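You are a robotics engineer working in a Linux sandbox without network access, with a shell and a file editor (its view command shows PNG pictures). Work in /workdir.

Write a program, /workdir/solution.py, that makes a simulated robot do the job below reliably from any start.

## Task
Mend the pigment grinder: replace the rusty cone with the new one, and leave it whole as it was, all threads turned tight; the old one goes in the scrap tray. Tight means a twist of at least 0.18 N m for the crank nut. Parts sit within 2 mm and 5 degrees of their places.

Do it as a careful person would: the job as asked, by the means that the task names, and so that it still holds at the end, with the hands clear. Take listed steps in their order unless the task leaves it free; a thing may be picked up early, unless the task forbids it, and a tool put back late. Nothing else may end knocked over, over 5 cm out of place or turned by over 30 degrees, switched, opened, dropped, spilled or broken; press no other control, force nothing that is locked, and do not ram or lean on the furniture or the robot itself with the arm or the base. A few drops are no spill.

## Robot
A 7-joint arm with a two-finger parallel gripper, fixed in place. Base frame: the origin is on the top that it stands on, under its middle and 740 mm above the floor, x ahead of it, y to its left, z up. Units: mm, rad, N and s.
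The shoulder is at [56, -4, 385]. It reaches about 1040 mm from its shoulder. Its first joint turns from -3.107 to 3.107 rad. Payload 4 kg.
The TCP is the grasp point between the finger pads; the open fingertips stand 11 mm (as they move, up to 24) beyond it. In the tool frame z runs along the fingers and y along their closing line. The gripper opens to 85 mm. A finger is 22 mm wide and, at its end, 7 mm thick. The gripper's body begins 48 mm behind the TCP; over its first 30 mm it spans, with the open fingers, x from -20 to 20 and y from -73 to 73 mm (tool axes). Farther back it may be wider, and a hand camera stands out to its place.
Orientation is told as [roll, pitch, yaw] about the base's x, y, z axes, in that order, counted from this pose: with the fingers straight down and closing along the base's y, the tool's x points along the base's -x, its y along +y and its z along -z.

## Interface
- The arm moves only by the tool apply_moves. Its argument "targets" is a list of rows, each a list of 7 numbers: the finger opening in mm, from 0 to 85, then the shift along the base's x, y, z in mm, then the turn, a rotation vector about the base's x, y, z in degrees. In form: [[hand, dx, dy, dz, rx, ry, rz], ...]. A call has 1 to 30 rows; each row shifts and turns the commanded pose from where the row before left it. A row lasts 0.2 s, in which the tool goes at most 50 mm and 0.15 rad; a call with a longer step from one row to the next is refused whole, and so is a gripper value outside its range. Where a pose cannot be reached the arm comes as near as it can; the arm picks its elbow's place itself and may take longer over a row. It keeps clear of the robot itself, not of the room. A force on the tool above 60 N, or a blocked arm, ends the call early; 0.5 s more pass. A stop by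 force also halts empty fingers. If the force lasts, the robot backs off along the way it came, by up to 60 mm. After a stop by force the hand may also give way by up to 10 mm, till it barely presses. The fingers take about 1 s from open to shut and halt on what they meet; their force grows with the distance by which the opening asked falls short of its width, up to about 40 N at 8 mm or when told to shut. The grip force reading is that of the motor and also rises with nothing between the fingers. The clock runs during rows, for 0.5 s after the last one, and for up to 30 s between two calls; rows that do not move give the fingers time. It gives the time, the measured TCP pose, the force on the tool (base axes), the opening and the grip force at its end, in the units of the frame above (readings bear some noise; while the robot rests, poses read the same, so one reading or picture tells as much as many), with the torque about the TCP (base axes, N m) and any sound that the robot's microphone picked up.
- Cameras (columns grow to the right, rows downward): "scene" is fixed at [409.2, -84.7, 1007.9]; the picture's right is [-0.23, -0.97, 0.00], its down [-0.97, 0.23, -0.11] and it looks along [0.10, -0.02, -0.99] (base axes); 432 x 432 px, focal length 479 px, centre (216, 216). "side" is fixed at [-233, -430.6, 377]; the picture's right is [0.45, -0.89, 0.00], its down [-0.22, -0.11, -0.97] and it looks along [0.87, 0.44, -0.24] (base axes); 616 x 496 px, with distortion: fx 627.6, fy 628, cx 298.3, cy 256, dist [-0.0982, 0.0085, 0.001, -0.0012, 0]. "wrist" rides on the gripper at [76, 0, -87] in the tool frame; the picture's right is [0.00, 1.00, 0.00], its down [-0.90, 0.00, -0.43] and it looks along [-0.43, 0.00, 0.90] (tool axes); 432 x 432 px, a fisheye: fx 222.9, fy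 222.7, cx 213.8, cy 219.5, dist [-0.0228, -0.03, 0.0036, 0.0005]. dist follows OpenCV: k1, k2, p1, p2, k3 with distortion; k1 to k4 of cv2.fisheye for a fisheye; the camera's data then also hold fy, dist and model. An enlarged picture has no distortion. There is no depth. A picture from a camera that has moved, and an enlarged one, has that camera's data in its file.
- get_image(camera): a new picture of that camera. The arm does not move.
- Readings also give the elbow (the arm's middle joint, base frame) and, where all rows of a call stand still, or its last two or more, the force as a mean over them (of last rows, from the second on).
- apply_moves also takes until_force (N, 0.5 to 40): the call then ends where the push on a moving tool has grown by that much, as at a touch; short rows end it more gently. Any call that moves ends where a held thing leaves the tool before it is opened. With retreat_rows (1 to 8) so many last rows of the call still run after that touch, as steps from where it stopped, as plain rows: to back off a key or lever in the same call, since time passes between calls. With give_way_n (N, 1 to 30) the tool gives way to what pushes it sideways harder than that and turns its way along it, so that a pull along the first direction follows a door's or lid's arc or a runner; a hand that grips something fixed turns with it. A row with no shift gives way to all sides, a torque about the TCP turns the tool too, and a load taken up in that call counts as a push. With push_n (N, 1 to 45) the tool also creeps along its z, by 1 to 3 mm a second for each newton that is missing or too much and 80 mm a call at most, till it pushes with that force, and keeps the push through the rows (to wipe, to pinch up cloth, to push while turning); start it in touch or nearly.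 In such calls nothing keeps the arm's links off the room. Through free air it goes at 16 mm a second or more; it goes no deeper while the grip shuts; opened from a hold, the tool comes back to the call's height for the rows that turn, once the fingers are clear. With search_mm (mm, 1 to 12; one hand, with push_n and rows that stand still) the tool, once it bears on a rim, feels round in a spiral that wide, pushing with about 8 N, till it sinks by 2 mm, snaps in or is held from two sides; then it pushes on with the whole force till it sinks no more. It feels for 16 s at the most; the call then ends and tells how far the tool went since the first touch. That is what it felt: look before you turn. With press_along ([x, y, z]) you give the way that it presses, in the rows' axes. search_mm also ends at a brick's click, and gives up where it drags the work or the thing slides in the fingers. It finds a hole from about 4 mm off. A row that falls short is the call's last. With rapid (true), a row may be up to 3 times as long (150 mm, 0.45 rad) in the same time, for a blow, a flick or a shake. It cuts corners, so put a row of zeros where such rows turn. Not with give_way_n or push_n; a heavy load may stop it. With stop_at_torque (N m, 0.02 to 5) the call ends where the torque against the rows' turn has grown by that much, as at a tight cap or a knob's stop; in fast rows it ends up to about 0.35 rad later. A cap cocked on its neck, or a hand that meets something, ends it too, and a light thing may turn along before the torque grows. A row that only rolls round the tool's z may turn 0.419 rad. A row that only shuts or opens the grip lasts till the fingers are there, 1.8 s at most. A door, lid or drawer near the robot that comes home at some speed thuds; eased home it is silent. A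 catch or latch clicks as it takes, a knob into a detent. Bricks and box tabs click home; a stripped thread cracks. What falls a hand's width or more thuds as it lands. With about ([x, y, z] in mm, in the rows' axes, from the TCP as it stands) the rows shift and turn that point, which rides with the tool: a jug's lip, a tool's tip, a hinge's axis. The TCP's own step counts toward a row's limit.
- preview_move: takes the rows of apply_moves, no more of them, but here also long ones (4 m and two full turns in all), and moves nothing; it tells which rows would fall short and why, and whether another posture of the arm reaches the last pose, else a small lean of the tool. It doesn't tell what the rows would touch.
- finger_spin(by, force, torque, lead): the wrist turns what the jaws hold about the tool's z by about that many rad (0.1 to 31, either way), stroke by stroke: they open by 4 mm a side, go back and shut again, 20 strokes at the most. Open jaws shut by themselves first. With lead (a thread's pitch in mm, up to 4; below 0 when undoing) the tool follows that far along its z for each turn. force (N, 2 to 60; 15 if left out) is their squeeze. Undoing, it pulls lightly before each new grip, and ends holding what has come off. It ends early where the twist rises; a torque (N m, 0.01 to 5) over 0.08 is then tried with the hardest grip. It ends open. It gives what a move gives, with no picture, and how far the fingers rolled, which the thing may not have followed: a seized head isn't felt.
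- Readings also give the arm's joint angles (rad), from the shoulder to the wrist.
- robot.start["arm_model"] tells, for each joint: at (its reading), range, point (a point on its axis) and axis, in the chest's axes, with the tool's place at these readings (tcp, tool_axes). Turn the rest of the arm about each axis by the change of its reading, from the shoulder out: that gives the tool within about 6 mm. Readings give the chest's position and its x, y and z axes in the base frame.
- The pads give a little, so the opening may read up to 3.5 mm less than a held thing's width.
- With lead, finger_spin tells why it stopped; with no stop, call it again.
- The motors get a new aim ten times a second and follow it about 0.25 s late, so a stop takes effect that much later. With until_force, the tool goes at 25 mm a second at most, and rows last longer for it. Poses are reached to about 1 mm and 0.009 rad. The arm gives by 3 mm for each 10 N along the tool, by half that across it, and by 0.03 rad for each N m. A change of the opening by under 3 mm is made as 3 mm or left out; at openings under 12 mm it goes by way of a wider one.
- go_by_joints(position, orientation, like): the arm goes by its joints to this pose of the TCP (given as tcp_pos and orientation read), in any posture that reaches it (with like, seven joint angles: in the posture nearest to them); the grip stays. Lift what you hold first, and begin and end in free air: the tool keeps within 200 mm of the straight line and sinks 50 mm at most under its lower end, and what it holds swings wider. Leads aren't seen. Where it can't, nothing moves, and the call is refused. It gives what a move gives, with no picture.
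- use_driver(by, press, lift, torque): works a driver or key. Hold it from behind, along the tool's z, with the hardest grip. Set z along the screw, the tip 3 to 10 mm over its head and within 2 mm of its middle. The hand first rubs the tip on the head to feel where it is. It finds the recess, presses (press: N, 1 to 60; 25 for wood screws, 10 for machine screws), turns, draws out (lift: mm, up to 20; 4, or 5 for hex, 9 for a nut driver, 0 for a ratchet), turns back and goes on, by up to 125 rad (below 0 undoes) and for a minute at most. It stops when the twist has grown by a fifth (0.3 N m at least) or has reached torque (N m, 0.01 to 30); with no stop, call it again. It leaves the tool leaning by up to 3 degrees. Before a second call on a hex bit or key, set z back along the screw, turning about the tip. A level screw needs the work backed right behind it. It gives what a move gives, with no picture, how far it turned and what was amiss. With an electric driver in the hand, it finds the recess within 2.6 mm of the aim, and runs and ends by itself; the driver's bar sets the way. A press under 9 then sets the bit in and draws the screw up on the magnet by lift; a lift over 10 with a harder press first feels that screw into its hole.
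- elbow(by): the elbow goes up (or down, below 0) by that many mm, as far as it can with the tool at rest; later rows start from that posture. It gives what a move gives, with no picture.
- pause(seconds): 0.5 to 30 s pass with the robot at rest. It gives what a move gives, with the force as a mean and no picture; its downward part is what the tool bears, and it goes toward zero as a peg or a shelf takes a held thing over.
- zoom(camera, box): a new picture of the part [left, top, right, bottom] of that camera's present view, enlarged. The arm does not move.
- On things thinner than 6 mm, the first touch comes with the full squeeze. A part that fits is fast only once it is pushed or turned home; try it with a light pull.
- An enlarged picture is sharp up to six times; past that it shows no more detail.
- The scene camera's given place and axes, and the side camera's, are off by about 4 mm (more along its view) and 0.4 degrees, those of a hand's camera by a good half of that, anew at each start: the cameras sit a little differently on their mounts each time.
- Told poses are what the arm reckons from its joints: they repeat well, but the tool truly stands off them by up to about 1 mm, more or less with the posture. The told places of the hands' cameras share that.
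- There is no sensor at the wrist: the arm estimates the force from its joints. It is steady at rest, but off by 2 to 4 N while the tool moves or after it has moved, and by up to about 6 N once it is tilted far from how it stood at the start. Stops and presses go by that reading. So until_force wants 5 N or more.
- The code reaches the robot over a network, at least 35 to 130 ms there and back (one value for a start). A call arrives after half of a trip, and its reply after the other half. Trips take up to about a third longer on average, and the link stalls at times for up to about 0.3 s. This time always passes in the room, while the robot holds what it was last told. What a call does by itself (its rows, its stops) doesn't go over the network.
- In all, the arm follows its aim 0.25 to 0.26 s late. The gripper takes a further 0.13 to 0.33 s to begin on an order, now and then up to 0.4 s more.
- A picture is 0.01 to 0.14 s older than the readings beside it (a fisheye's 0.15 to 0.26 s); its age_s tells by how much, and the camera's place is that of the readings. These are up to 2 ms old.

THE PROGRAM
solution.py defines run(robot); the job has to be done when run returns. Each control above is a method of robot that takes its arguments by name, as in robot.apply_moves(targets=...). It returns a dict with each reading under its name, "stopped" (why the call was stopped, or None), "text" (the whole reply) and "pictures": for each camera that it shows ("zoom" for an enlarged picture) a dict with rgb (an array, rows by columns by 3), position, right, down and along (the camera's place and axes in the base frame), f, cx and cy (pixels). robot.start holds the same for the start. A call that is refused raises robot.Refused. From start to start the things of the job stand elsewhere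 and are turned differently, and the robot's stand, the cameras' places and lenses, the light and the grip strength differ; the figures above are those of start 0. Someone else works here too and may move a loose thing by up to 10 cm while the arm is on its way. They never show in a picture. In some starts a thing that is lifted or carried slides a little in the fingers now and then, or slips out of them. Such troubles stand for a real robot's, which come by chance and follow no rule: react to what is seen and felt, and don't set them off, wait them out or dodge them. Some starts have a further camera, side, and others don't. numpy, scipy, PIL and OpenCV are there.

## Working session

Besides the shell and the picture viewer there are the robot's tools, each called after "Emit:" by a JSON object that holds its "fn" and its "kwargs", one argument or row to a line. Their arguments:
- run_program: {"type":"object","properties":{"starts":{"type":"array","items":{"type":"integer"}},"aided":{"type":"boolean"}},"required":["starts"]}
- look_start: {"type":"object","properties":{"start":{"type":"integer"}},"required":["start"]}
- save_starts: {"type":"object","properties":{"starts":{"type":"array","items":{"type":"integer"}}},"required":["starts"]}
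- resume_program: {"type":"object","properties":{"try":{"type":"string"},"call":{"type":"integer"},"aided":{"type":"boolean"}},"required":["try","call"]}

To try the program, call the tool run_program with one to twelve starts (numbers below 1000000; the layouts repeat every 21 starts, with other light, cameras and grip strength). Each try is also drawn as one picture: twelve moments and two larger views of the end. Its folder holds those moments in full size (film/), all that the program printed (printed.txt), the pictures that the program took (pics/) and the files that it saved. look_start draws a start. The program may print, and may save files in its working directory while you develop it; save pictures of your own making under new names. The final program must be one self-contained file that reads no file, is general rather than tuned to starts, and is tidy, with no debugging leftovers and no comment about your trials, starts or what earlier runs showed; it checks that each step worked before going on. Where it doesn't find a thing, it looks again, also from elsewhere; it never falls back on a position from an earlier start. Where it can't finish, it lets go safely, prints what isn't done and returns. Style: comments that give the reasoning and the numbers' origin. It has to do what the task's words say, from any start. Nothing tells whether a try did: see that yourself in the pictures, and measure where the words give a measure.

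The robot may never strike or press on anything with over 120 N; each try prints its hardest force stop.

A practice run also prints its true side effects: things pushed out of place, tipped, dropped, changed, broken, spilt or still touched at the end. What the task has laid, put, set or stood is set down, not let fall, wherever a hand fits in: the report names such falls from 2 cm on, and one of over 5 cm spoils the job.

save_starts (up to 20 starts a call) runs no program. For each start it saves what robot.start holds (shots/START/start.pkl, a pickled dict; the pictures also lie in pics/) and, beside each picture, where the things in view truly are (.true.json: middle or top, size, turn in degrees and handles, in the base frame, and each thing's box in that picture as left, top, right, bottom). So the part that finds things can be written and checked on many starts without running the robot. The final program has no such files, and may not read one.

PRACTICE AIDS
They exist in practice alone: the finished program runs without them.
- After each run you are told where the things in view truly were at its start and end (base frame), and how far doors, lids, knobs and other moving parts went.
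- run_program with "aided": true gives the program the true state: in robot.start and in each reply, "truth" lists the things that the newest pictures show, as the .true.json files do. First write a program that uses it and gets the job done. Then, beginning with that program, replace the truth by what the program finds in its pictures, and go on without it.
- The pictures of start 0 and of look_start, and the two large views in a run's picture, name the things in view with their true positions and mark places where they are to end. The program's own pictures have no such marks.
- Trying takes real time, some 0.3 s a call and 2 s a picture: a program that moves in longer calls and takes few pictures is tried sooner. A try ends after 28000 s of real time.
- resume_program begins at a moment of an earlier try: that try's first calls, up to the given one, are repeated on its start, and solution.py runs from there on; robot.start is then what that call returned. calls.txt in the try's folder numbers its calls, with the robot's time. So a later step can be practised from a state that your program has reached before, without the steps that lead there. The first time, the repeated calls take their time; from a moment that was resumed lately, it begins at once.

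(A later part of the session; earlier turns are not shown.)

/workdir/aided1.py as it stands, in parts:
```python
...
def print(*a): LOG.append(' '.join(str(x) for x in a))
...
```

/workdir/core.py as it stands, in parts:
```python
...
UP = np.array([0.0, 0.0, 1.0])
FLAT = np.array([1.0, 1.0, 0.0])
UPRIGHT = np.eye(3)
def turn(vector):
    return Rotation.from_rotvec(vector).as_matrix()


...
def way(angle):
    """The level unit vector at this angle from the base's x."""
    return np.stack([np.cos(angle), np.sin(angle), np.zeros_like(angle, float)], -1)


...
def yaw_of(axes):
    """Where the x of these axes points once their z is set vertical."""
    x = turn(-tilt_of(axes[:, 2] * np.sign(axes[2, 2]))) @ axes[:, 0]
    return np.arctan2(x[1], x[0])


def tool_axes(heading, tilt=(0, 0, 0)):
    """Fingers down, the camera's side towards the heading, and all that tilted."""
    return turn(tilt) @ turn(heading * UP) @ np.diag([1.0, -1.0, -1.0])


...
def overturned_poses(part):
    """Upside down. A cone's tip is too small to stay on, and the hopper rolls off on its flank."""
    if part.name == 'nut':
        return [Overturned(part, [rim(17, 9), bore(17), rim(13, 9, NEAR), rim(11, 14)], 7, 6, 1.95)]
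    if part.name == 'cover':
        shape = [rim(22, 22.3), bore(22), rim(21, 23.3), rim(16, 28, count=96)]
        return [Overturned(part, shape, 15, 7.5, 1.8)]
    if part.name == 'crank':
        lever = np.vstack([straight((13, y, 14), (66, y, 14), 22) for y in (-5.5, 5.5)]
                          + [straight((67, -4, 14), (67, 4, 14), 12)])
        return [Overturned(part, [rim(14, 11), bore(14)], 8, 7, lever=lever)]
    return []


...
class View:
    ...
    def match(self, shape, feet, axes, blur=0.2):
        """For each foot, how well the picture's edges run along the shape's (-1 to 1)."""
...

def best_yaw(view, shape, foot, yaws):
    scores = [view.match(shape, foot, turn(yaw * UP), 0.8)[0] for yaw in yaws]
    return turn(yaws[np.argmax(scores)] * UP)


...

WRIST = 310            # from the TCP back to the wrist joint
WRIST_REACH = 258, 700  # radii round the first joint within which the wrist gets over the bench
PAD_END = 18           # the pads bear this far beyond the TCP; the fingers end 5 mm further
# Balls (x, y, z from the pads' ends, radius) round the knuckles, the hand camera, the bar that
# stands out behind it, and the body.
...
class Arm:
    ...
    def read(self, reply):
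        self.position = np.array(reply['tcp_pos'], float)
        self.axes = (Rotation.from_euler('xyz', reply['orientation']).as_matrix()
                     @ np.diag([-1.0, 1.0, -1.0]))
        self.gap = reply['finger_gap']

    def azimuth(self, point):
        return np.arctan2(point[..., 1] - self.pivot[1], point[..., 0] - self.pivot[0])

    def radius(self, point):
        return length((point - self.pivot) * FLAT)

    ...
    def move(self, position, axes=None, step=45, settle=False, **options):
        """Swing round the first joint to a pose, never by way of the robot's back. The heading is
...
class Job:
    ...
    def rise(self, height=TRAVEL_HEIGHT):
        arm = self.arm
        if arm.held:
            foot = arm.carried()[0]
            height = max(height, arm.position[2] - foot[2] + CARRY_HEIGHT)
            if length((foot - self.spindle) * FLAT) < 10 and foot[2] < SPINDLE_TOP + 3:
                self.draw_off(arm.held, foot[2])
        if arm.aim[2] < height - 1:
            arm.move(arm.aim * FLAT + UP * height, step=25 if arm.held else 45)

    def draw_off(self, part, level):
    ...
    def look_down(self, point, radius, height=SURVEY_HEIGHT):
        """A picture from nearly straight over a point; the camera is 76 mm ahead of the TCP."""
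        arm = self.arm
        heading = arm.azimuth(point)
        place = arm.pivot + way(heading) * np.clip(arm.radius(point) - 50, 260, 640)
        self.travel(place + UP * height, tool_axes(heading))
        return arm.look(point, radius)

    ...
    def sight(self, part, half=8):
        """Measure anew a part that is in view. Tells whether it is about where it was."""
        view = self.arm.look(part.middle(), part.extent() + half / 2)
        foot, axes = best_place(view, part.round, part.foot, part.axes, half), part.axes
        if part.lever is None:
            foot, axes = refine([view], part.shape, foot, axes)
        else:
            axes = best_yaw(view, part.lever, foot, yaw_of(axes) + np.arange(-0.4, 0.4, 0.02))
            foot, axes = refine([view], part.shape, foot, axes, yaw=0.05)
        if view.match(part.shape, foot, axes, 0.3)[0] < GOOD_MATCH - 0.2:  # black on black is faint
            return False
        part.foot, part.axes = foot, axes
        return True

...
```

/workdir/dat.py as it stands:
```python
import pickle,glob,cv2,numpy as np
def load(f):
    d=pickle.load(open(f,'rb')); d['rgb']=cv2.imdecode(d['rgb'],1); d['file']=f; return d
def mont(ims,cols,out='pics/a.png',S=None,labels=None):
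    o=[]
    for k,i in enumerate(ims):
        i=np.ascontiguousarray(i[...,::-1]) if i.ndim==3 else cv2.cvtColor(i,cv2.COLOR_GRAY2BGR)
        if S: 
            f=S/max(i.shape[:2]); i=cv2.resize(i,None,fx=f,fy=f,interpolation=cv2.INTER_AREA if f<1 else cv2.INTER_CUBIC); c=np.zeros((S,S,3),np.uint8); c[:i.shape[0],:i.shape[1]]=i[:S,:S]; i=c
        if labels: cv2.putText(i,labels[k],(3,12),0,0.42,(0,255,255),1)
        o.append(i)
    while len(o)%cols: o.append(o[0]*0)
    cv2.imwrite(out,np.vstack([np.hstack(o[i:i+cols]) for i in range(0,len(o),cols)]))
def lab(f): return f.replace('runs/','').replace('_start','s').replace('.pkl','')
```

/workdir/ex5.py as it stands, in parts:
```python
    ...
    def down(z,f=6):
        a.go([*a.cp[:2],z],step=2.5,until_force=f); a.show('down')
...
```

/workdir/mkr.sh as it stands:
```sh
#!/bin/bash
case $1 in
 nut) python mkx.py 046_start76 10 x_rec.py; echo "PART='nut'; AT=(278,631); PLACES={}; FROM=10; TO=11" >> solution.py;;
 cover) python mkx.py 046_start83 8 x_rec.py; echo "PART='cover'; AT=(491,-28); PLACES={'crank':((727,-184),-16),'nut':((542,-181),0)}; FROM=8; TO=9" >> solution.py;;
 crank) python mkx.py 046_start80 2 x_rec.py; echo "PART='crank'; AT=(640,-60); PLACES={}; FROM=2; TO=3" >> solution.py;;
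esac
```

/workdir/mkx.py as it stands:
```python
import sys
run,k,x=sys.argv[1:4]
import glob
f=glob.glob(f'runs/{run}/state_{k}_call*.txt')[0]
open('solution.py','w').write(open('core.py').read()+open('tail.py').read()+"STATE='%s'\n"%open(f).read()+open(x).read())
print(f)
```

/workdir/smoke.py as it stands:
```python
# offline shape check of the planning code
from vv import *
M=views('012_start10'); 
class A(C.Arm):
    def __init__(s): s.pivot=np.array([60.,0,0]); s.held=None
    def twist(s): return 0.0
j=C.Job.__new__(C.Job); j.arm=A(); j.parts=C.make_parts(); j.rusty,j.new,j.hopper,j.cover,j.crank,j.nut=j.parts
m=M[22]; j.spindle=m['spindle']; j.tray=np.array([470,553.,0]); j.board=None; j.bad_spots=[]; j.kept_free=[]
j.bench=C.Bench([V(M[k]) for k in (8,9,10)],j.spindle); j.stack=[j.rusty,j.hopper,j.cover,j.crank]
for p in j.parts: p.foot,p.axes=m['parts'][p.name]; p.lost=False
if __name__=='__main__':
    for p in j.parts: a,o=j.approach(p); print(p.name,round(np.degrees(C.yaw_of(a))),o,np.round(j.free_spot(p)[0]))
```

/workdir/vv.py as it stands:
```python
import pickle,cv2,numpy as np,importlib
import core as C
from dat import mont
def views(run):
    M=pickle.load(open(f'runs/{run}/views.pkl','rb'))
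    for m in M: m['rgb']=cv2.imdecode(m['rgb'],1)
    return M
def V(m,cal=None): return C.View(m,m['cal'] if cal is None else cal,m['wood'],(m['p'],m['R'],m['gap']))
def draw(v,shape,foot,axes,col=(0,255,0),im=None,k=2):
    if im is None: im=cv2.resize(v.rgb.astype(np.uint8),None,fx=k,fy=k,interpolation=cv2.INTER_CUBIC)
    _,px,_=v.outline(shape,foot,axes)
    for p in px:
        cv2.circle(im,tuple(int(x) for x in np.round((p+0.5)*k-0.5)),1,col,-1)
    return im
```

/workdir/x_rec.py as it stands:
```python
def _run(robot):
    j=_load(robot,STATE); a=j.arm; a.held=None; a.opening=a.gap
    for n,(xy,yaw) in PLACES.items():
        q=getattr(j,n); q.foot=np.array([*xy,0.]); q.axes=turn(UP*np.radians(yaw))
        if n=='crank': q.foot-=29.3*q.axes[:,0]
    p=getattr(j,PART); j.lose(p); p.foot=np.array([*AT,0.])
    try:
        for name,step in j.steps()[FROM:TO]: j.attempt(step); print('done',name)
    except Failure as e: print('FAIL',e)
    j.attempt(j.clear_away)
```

View /workdir/sheet.png

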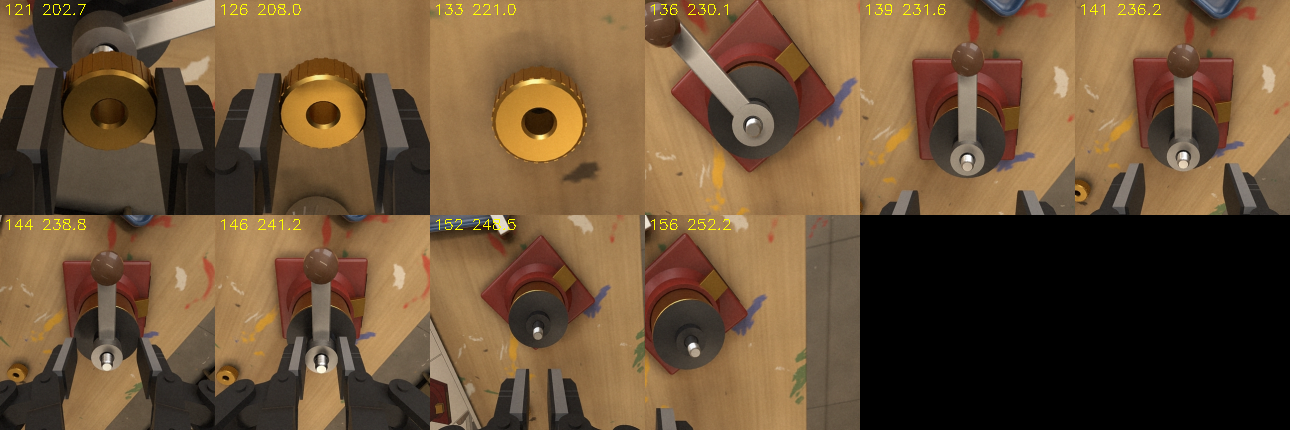

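Emit:
{"fn": "resume_program", "kwargs": {
  "try": "045_start80",
  "call": 149,
  "aided": true
}}

```text
start 80: the program ran to its end; ended at 429 s after 111 calls; force stops 0; side effects: none; picture: runs/052_start80/film.png
truly, at the start (base frame, mm): pigment grinder middle [536.0, -107.0, 65.0], turned 29.0 degrees; new cone middle [261.0, -25.0, 22.0], turned -87.0 degrees; grinder hopper middle [536.0, -107.0, 68.0], turned 29.0 degrees; hopper cover middle [536.0, -107.0, 95.0], turned 29.0 degrees; grinder crank middle [562.0, -93.0, 121.0], turned 29.0 degrees; crank nut middle [536.0, -107.0, 128.0], turned 29.0 degrees; scrap top [686.0, -50.0, 4.0], turned -6.0 degrees; scrap tray middle [686.0, -50.0, 13.0], turned -6.0 degrees; letter r block middle [200.0, -182.0, 12.0], turned -14.0 degrees; grinder leaflet middle [388.0, 130.0, 133.0], turned 1.0 degrees
truly, at the end (base frame, mm): pigment grinder middle [536.0, -107.0, 65.0], turned 29.0 degrees; new cone middle [261.0, -25.0, 22.0], turned -87.0 degrees; grinder hopper middle [536.0, -107.0, 68.0], turned 29.0 degrees; hopper cover middle [536.0, -108.0, 95.0], turned 29.0 degrees; grinder crank middle [651.0, -81.0, 12.0], turned -163.0 degrees; crank nut middle [368.0, -42.0, 9.0], turned 53.0 degrees; scrap top [688.0, -50.0, 4.0], turned -6.0 degrees; scrap tray middle [688.0, -50.0, 13.0], turned -6.0 degrees; grinder leaflet middle [388.0, 130.0, 133.0], turned 1.0 degrees
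truly, parts that move: white flat box right back ear turns from 90 (shut) to 0 (open) degrees: 0 at the start, 0 to 0 on the way, 0 at the end; white flat box right side turns from 90 (shut) to 0 (open) degrees: 0 at the start, 0 to 0 on the way, 0 at the end
FAIL the crank isn't where it was
mishaps: ["the crank isn't where it was", "the crank isn't where it was", "the crank isn't where it was", "the crank isn't where it was", "the crank isn't where it was", "the crank isn't where it was"] False
```

```bash
cd /workdir; head -40 runs/052_start80/log.txt | cut -c1-220; python - <<'E'
from vv import *
M=views('052_start80'); ims=[]
for n,m in enumerate(M[:8]):
    im=cv2.resize(m['rgb'],(320,320),interpolation=cv2.INTER_AREA); cv2.putText(im,f"{n} {m['tag'][:20]}",(3,14),0,0.5,(255,255,0),1); ims.append(im)
cv2.imwrite('o.png',np.vstack([np.hstack(ims[:4]),np.hstack(ims[4:8])])[...,::-1]); print(M[3]['truth']['grinder crank'])
E
```

```text
  244 > park crank q None
  244  > find crank q None
  254   measure Part crank v1 0.61 [682.6 -73.9 7.2] R(0.0,0.0,y-162.6) err[3.6 -1.5 10.2] ttilt 166 tyaw -163.0
  254   measure Over crank v1 0.93 [679.1 -73.4 7.1] R(2.1,15.0,y-164.3) err[0.1 -1.0 2.1] ttilt 166 tyaw -163.0
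  254   > stand_up crank crank q None
  261    sight crank False v3 0.80 [679.1 -73.4 7.1] R(2.1,15.0,y-164.3) err[0.1 -1.0 2.1] ttilt 166 tyaw -163.0
  263    !! Mishap the crank isn't where it was
  263 > park crank q (-0.52 0.49 1.68 0.30)
  263  > find crank q (-0.52 0.49 1.68 0.30)
  264   .c13 6  (703.50 -76.60 213.90) F (0.50 -1.10 1.20) tz 0.09 gap 30.80 out of reach, approached as far as the arm can: row 3 (row 3: joint 4 at its end (1 is at the shoulder); short
  272   measure Part crank v5 0.79 [676.7 -74.2 8.0] R(-0.8,26.1,y-163.5) err[-2.3 -1.7 11.0] ttilt 166 tyaw -163.0
  272   measure Over crank v5 0.92 [678.9 -73.4 6.7] R(2.2,15.5,y-164.0) err[-0.2 -1.0 1.7] ttilt 166 tyaw -163.0
  272   > stand_up crank crank q None
  280    sight crank True v7 0.40 [680.3 -74.0 6.7] R(0.0,0.0,y-163.4) err[1.3 -1.6 1.7] ttilt 166 tyaw -163.0
  283    .c24 8 until_f=12 (688.80 -75.50 49.90) F (0.60 -0.80 0.70) tz 0.22 gap 30.80 
  283    sight crank True v8 0.57 [685.3 -74.0 6.7] R(0.0,0.0,y-163.9) err[6.3 -1.6 1.7] ttilt 166 tyaw -163.0
  284    !! Mishap the crank isn't where it was
  284 > park crank q (-0.41 0.39 1.57 0.30)
  284  > find crank q (-0.41 0.39 1.57 0.30)
  290   .c27 6  (693.80 -76.10 262.90) F (0.90 -1.80 -0.80) tz -0.04 gap 30.80 out of reach, approached as far as the arm can: row 5 (row 5: joint 4, 6 at its end (1 is at the shoulder); sh
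  298   measure Part crank v10 0.59 [682.6 -74.2 6.7] R(0.0,0.0,y-162.7) err[3.6 -1.7 9.7] ttilt 166 tyaw -163.0
  298   measure Over crank v10 0.92 [678.9 -73.7 6.6] R(2.1,15.9,y-164.1) err[-0.1 -1.2 1.6] ttilt 166 tyaw -163.0
  298   > stand_up crank crank q None
  306    sight crank True v12 0.35 [680.4 -74.6 6.6] R(0.0,0.0,y-165.2) err[1.4 -2.2 1.6] ttilt 166 tyaw -163.0
  308    .c38 8 until_f=12 (689.00 -75.90 48.40) F (1.80 0.20 0.90) tz 0.12 gap 30.80 
  308    sight crank True v13 0.62 [684.0 -74.1 6.6] R(0.0,0.0,y-164.5) err[5.0 -1.7 1.6] ttilt 166 tyaw -163.0
  309    !! Mishap the crank isn't where it was
  309 > park crank q (0.77 -0.73 1.63 0.58)
  309  > find crank q (0.77 -0.73 1.63 0.58)
  312   .c41 6  (695.00 -77.10 254.20) F (1.30 -1.30 -1.10) tz 0.09 gap 30.80 out of reach, approached as far as the arm can: row 5 (row 5: joint 4, 6 at its end (1 is at the shoulder); sh
  321   measure Part crank v15 0.75 [678.7 -74.8 8.7] R(-2.2,19.5,y-164.3) err[-0.3 -2.4 11.7] ttilt 166 tyaw -163.0
  321   measure Over crank v15 0.92 [679.7 -74.0 7.9] R(1.3,14.7,y-164.3) err[0.6 -1.5 2.9] ttilt 166 tyaw -163.0
  321   > stand_up crank crank q None
  328    sight crank True v17 0.40 [681.5 -73.8 7.9] R(0.0,0.0,y-163.5) err[2.4 -1.3 2.9] ttilt 166 tyaw -163.0
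  331    .c52 8 until_f=12 (690.40 -73.90 49.50) F (0.70 0.30 0.00) tz 0.13 gap 30.80 
  331    sight crank True v18 0.56 [685.4 -73.9 7.9] R(0.0,0.0,y-163.8) err[6.4 -1.5 2.9] ttilt 166 tyaw -163.0
  332    !! Mishap the crank isn't where it was
  332 > park crank q (0.75 -0.71 1.63 0.55)
  332  > find crank q (0.75 -0.71 1.63 0.55)
  335   .c55 6  (696.00 -74.10 253.90) F (0.50 0.70 -0.40) tz 0.11 gap 30.80 out of reach, approached as far as the arm can: row 5 (row 5: joint 4, 6 at its end (1 is at the shoulder); sh
{'name': 'grinder crank', 'centre': [651.0, -81.0, 12.0], 'size': [81.0, 23.0, 30.0], 'yaw': -163.0, 'tilt': 166, 'foot_top_z': [-13.0, 37.0]}
```

View /workdir/o.png

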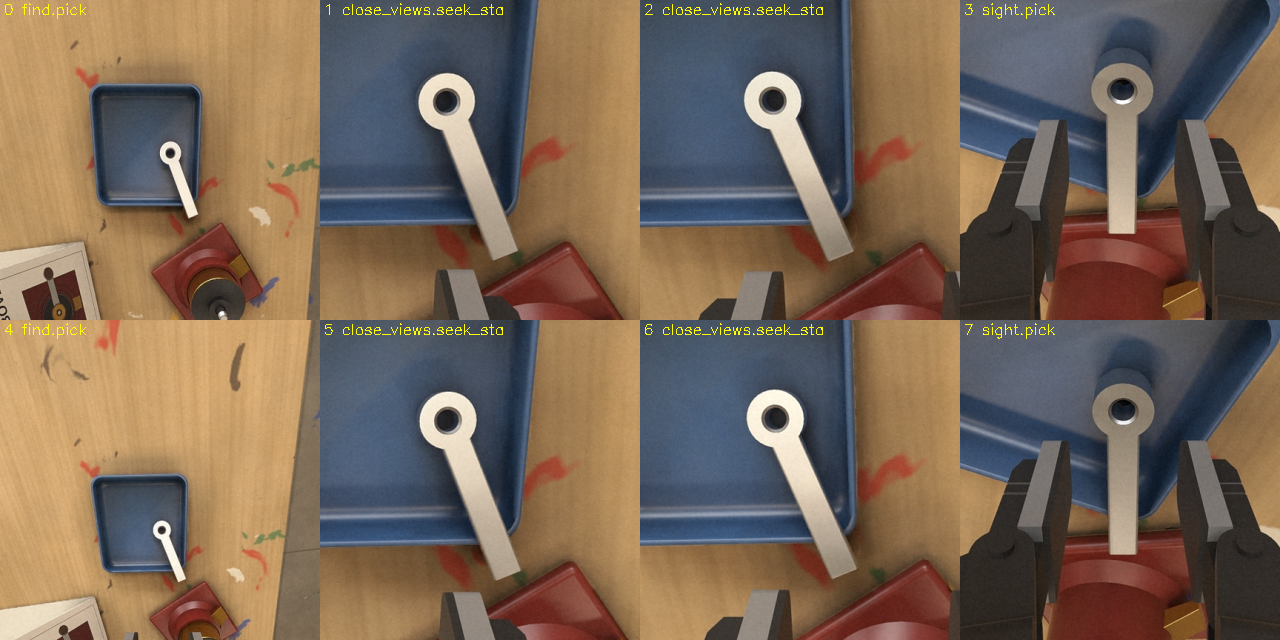

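```bash
cd /workdir && python - <<'E'
s=open('core.py').read()
def rep(old,new):
    global s
    assert s.count(old)==1,(s.count(old),old)
    s=s.replace(old,new)
rep('''def best_yaw(view, shape, foot, yaws):
    scores = [view.match(shape, foot, turn(yaw * UP), 0.8)[0] for yaw in yaws]
    return turn(yaws[np.argmax(scores)] * UP)
''','''def best_yaw(view, shape, foot, yaws, axes=UPRIGHT):
    """The best matching of these turns about the shape's own z."""
    return max(axes @ turn(yaws[:, None] * UP), key=lambda held: view.match(shape, foot, held, 0.8))
''')
rep('''best_yaw(view, part.lever, foot, yaw_of(axes) + np.arange(-0.4, 0.4, 0.02))''','''best_yaw(view, part.lever, foot, np.arange(-0.4, 0.4, 0.02), axes)''')
rep('''        if arm.aim[2] < height - 1:
            arm.move(arm.aim * FLAT + UP * height, step=25 if arm.held else 45)
''','''        step = 25 if arm.held else 45
        if arm.aim[2] < height - 1 and not arm.move(arm.aim * FLAT + UP * height, step=step):
            # Far out, or with the hand leaning, the arm runs out of reach on the way up.
            place = arm.pivot + way(arm.azimuth(arm.aim)) * np.clip(arm.radius(arm.aim), *HIGH_REACH)
            arm.move(place + UP * height, tool_axes(yaw_of(arm.aim_axes)), step=step)
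''')
rep("np.clip(arm.radius(point) - 50, 260, 640)","np.clip(arm.radius(point) - 50, *HIGH_REACH)")
rep('''WRIST_REACH = 258, 700  # radii round the first joint within which the wrist gets over the bench
''','''WRIST_REACH = 258, 700  # radii round the first joint within which the wrist gets over the bench
HIGH_REACH = 260, 640  # the same for an upright hand that is up to 380 mm high
''')
open('core.py','w').write(s)
E
./mkr.sh crank
```

```text
runs/046_start80/state_2_call106.txt
```

Emit:
{"fn": "resume_program", "kwargs": {
  "try": "045_start80",
  "call": 149,
  "aided": true
}}

```text
start 80: the program ran to its end; ended at 457 s after 95 calls; force stops 0; side effects: none; picture: runs/053_start80/film.png
truly, at the start (base frame, mm): pigment grinder middle [536.0, -107.0, 65.0], turned 29.0 degrees; new cone middle [261.0, -25.0, 22.0], turned -87.0 degrees; grinder hopper middle [536.0, -107.0, 68.0], turned 29.0 degrees; hopper cover middle [536.0, -107.0, 95.0], turned 29.0 degrees; grinder crank middle [562.0, -93.0, 121.0], turned 29.0 degrees; crank nut middle [536.0, -107.0, 128.0], turned 29.0 degrees; scrap top [686.0, -50.0, 4.0], turned -6.0 degrees; scrap tray middle [686.0, -50.0, 13.0], turned -6.0 degrees; letter r block middle [200.0, -182.0, 12.0], turned -14.0 degrees; grinder leaflet middle [388.0, 130.0, 133.0], turned 1.0 degrees
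truly, at the end (base frame, mm): pigment grinder middle [536.0, -107.0, 65.0], turned 29.0 degrees; new cone middle [261.0, -25.0, 22.0], turned -87.0 degrees; grinder hopper middle [536.0, -107.0, 68.0], turned 29.0 degrees; hopper cover middle [536.0, -108.0, 95.0], turned 29.0 degrees; grinder crank middle [279.0, -157.0, 15.0], turned 143.0 degrees; crank nut middle [368.0, -42.0, 9.0], turned 53.0 degrees; scrap top [688.0, -49.0, 4.0], turned -6.0 degrees; letter r block middle [200.0, -182.0, 12.0], turned -14.0 degrees; spares board middle [210.0, -35.0, 9.0], turned 6.0 degrees; grinder leaflet middle [388.0, 130.0, 133.0], turned 1.0 degrees
truly, parts that move: white flat box right back ear turns from 90 (shut) to 0 (open) degrees: 0 at the start, 0 to 0 on the way, 0 at the end; white flat box right side turns from 90 (shut) to 0 (open) degrees: 0 at the start, 0 to 0 on the way, 0 at the end
done take off the crank
mishaps: ['the crank had fallen over', 'the crank had fallen over'] False
```

```bash
cd /workdir; head -70 runs/053_start80/log.txt | cut -c1-200
```

```text
  244 > park crank q None
  244  > find crank q None
  255   measure Part crank v1 0.79 [676.5 -74.4 7.2] R(-1.3,26.3,y-163.5) err[-2.5 -2.0 10.2] ttilt 166 tyaw -163.0
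  255   measure Over crank v1 0.92 [678.4 -73.2 6.1] R(3.8,16.9,y-164.2) err[-0.6 -0.8 1.1] ttilt 166 tyaw -163.0
  255   > stand_up crank crank q None
  263    sight crank True v3 0.78 [678.7 -73.5 6.1] R(3.7,17.0,y-164.0) err[-0.3 -1.1 1.1] ttilt 166 tyaw -163.0
  266    .c12 8 until_f=12 (690.00 -76.10 47.30) F (-0.50 -0.80 0.30) tz 0.06 gap 30.80 
  266    sight crank True v4 0.79 [678.2 -73.3 6.1] R(3.9,16.9,y-164.6) err[-0.9 -0.8 1.1] ttilt 166 tyaw -163.0
  268    .c14 6 until_f=12 (685.70 -74.90 31.20) F (-0.70 0.00 3.50) tz 0.18 gap 30.80 
  268    sight crank True v5 0.77 [677.7 -75.4 6.1] R(4.1,16.9,y-165.2) err[-1.4 -0.5 1.1] ttilt 166 tyaw -164.0
  270    !! MOVED scrap tray (688.00 -52.00 13.00) -6.00 -> (688.00 -49.00 13.00) -6.00 0
  270    sight crank True v6 0.76 [677.7 -75.2 6.1] R(4.1,16.9,y-167.6) err[-1.7 -0.3 1.1] ttilt 166 tyaw -166.0
  270    hold crank [-2.2 -0.4 26.4] gap 22.90
  272    > lay_on_back crank q (-0.56 0.48 1.71 0.27)
  272     free_spot crank ([302.3 -180.0 0.0] -0.64)
  278     hold crank [-2.4 -0.2 26.4] gap 22.90
  278     sight_held crank v7 0.68 grasp [-2.4 -0.2 26.4] R(8.1,11.9,y140.8) err[-0.9 1.0 1.8] ttilt 168 tyaw 141.0
  280     .c22 7 until_f=7 (308.80 -184.10 32.90) F (0.50 -0.20 0.60) tz 0.16 gap 22.90 
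  281     .c23 6 until_f=7 (309.30 -184.40 27.80) F (0.60 -0.10 2.60) tz 0.23 gap 22.30 
  281     lower 0.41
  284     sight crank True v8 0.61 [307.0 -182.6 2.0] R(0.0,0.0,y142.2) err[3.2 -2.1 1.0] ttilt 167 tyaw 141.0
  288    fallen  v9 0.93 ([282.4 -161.5 2.0] R(0.0,0.0,y140.5) [-0.0 -0.0 -0.0] 14.21) ((281.00 -162.00 8.00) 167)
  292    fallen  v10 0.94 ([282.6 -162.0 2.0] R(0.0,0.0,y140.4) [-0.0 -0.0 -0.0] 14.21) ((281.00 -162.00 8.00) 167)
  292    > stand_up crank crank q None
  292     > take_fallen crank q None
  303      .c34 30 until_f=12 (282.10 -161.60 68.80) F (-0.60 -2.10 0.90) tz 0.20 gap 24.50 
  305      .c35 9 until_f=12 (282.50 -162.10 34.00) F (0.10 -0.60 -0.30) tz 0.10 gap 24.50 
  306      hold crank [-0.2 -0.0 32.1] gap 12.40
  309     > roll_over crank q (-0.46 0.39 0.45 -0.46)
  309      leaning_spot ([716.3 90.0 0.0] R(-0.3,-0.4,y-76.8)) -84.61
  326      lean_over q (0.07 1.16 -0.17 0.92 0.20 1.06 -1.58)
  330      .c43 15 until_f=7 (715.90 89.90 34.20) F (-0.10 -1.00 1.70) tz 0.32 gap 12.10 
  333      !! MOVED grinder crank (715.00 91.00 8.00) 103.00 -> (699.00 88.00 11.00) 109.00 84
  333      .c45 7 until_f=12 (689.60 83.40 33.00) F (-0.70 -0.50 -0.10) tz 0.19 gap 24.80 
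  336      straighten q (0.05 0.89 -0.22 0.89 0.18 1.37 -1.56)
  336     !! Mishap the crank had fallen over
  336 > park crank q (-0.22 0.18 1.37 -1.56)
  336  > find crank q (-0.22 0.18 1.37 -1.56)
  340   fallen  v11 0.74 ([696.5 121.1 0.0] R(0.0,0.0,y19.2) [-0.0 -0.8 0.1] 5.50) ((699.00 88.00 11.00) 84)
  370   fallen  v12 0.87 ([696.5 120.7 0.0] R(0.0,0.0,y19.3) [-0.0 -0.8 0.1] 5.50) ((699.00 88.00 11.00) 84)
  370   > stand_up crank crank q None
  370    > take_fallen crank q None
  384     .c55 30 until_f=12 (695.90 120.40 61.90) F (-0.90 -0.80 0.40) tz 0.20 gap 30.80 
  387     .c56 10 until_f=12 (696.50 120.30 23.10) F (-1.10 -0.20 2.50) tz 0.18 gap 30.80 
  388     hold crank [-0.6 -1.6 23.9] gap 17.60
  390    > roll_over crank q (-0.51 0.46 1.23 -0.08)
  390     leaning_spot ([722.3 174.0 0.0] R(46.1,2.4,y95.7)) 80.95
  402     lean_over q (-0.36 1.56 -1.05 0.73 0.29 1.18 1.70)
  405     .c63 14 until_f=7 (722.40 159.90 33.20) F (-0.90 -1.50 -0.30) tz -0.16 gap 17.60 
  407     !! MOVED grinder crank (754.00 166.00 18.00) -179.00 -> (755.00 153.00 15.00) -175.00 0
  407     .c65 1 until_f=12 (722.60 159.80 32.10) F (-0.70 -0.80 -1.30) tz -0.28 gap 31.10 
  411     straighten q (0.10 1.13 -0.72 0.48 0.64 1.63 1.26)
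  411    !! Mishap the crank had fallen over
  411 > park crank q (-0.72 0.64 1.63 1.26)
  411  > find crank q (-0.72 0.64 1.63 1.26)
  424   measure Part crank v14 0.84 [784.4 154.8 0.1] R(0.0,0.0,y-175.3) err[0.2 -0.8 0.1] ttilt 0 tyaw -175.0
  424   measure Over crank v14 0.63 [784.4 154.8 0.1] R(0.0,0.0,y-175.7) err[0.2 -0.8 0.1] ttilt 0 tyaw -175.0
  432  sight crank True v16 0.79 [784.2 154.6 0.1] R(0.0,0.0,y-175.3) err[0.1 -1.0 0.1] ttilt 0 tyaw -175.0
  434  .c80 8 until_f=12 (776.00 152.60 58.50) F (-0.10 -0.10 0.40) tz -0.01 gap 46.10 
  434  sight crank True v17 0.79 [784.1 154.7 0.1] R(0.0,0.0,y-175.3) err[-0.1 -0.9 0.1] ttilt 0 tyaw -175.0
  437  .c82 9 until_f=12 (780.70 153.30 24.50) F (-0.80 -0.20 -0.50) tz 0.16 gap 46.10 
  437  sight crank True v18 0.79 [784.2 154.5 0.1] R(0.0,0.0,y-175.2) err[0.0 -1.0 0.1] ttilt 0 tyaw -175.0
  439  sight crank True v19 0.75 [784.0 153.8 0.1] R(0.0,0.0,y-176.1) err[0.7 -1.2 0.1] ttilt 0 tyaw -176.0
  439  hold crank [-0.4 0.3 25.4] gap 22.30
  441  free_spot crank ([302.3 -174.0 0.0] -0.62)
  448  hold crank [-0.4 0.1 25.5] gap 22.30
  448  sight_held crank v20 0.66 grasp [-0.4 0.1 25.5] R(-0.6,-0.5,y143.8) err[-0.4 -0.9 0.8] ttilt 0 tyaw 144.0
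  451  .c90 7 until_f=7 (298.70 -172.90 30.80) F (0.80 -1.30 -0.90) tz 0.17 gap 22.30 
  452  .c91 6 until_f=7 (299.20 -173.70 25.80) F (0.90 -1.60 0.10) tz 0.21 gap 22.30 
  452  lower 0.55
```

```bash
cd /workdir && awk 'length>100{print FILENAME": "FNR": "length}' core.py; python - <<'E'
s=open('core.py').read()
def rep(old,new):
    global s
    assert s.count(old)==1,(s.count(old),old)
    s=s.replace(old,new)
rep('''            place = arm.pivot + way(arm.azimuth(arm.aim)) * np.clip(arm.radius(arm.aim), *HIGH_REACH)
            arm.move(place + UP * height, tool_axes(yaw_of(arm.aim_axes)), step=step)
''','''            radius = np.clip(arm.radius(arm.aim), *HIGH_REACH)
            arm.move(arm.pivot + way(arm.azimuth(arm.aim)) * radius + UP * height,
                     tool_axes(yaw_of(arm.aim_axes)), step=step)
''')
rep('''    """Upside down. A cone's tip is too small to stay on, and the hopper rolls off on its flank."""''','''    """Upside down. A cone's tip is too small to stay on, and the hopper stops on its flank."""''')
rep('''WRIST = 310            # from the TCP back to the wrist joint
''','''WRIST = 310             # from the TCP back to the wrist joint
''')
rep('''HIGH_REACH = 260, 640  # the''','''HIGH_REACH = 260, 640   # the''')
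rep('''PAD_END = 18           # the''','''PAD_END = 18            # the''')
open('core.py','w').write(s)
E
awk 'length>100{print FILENAME": "FNR": "length}' core.py; python smoke.py; python -m pyflakes core.py 2>&1 | head; cp core.py core_v8.py; cp core.py solution.py
```

```text
core.py: 809: 101
rusty cone 54 46 [433. 414.   0.]
new cone 32 46 [433. 414.   0.]
hopper 54 80 [445. 396.   0.]
cover 54 46 [445. 396.   0.]
crank 90 46 [445. 384.   0.]
nut 57 37 [433. 414.   0.]
python3.13: No module named pyflakes
```

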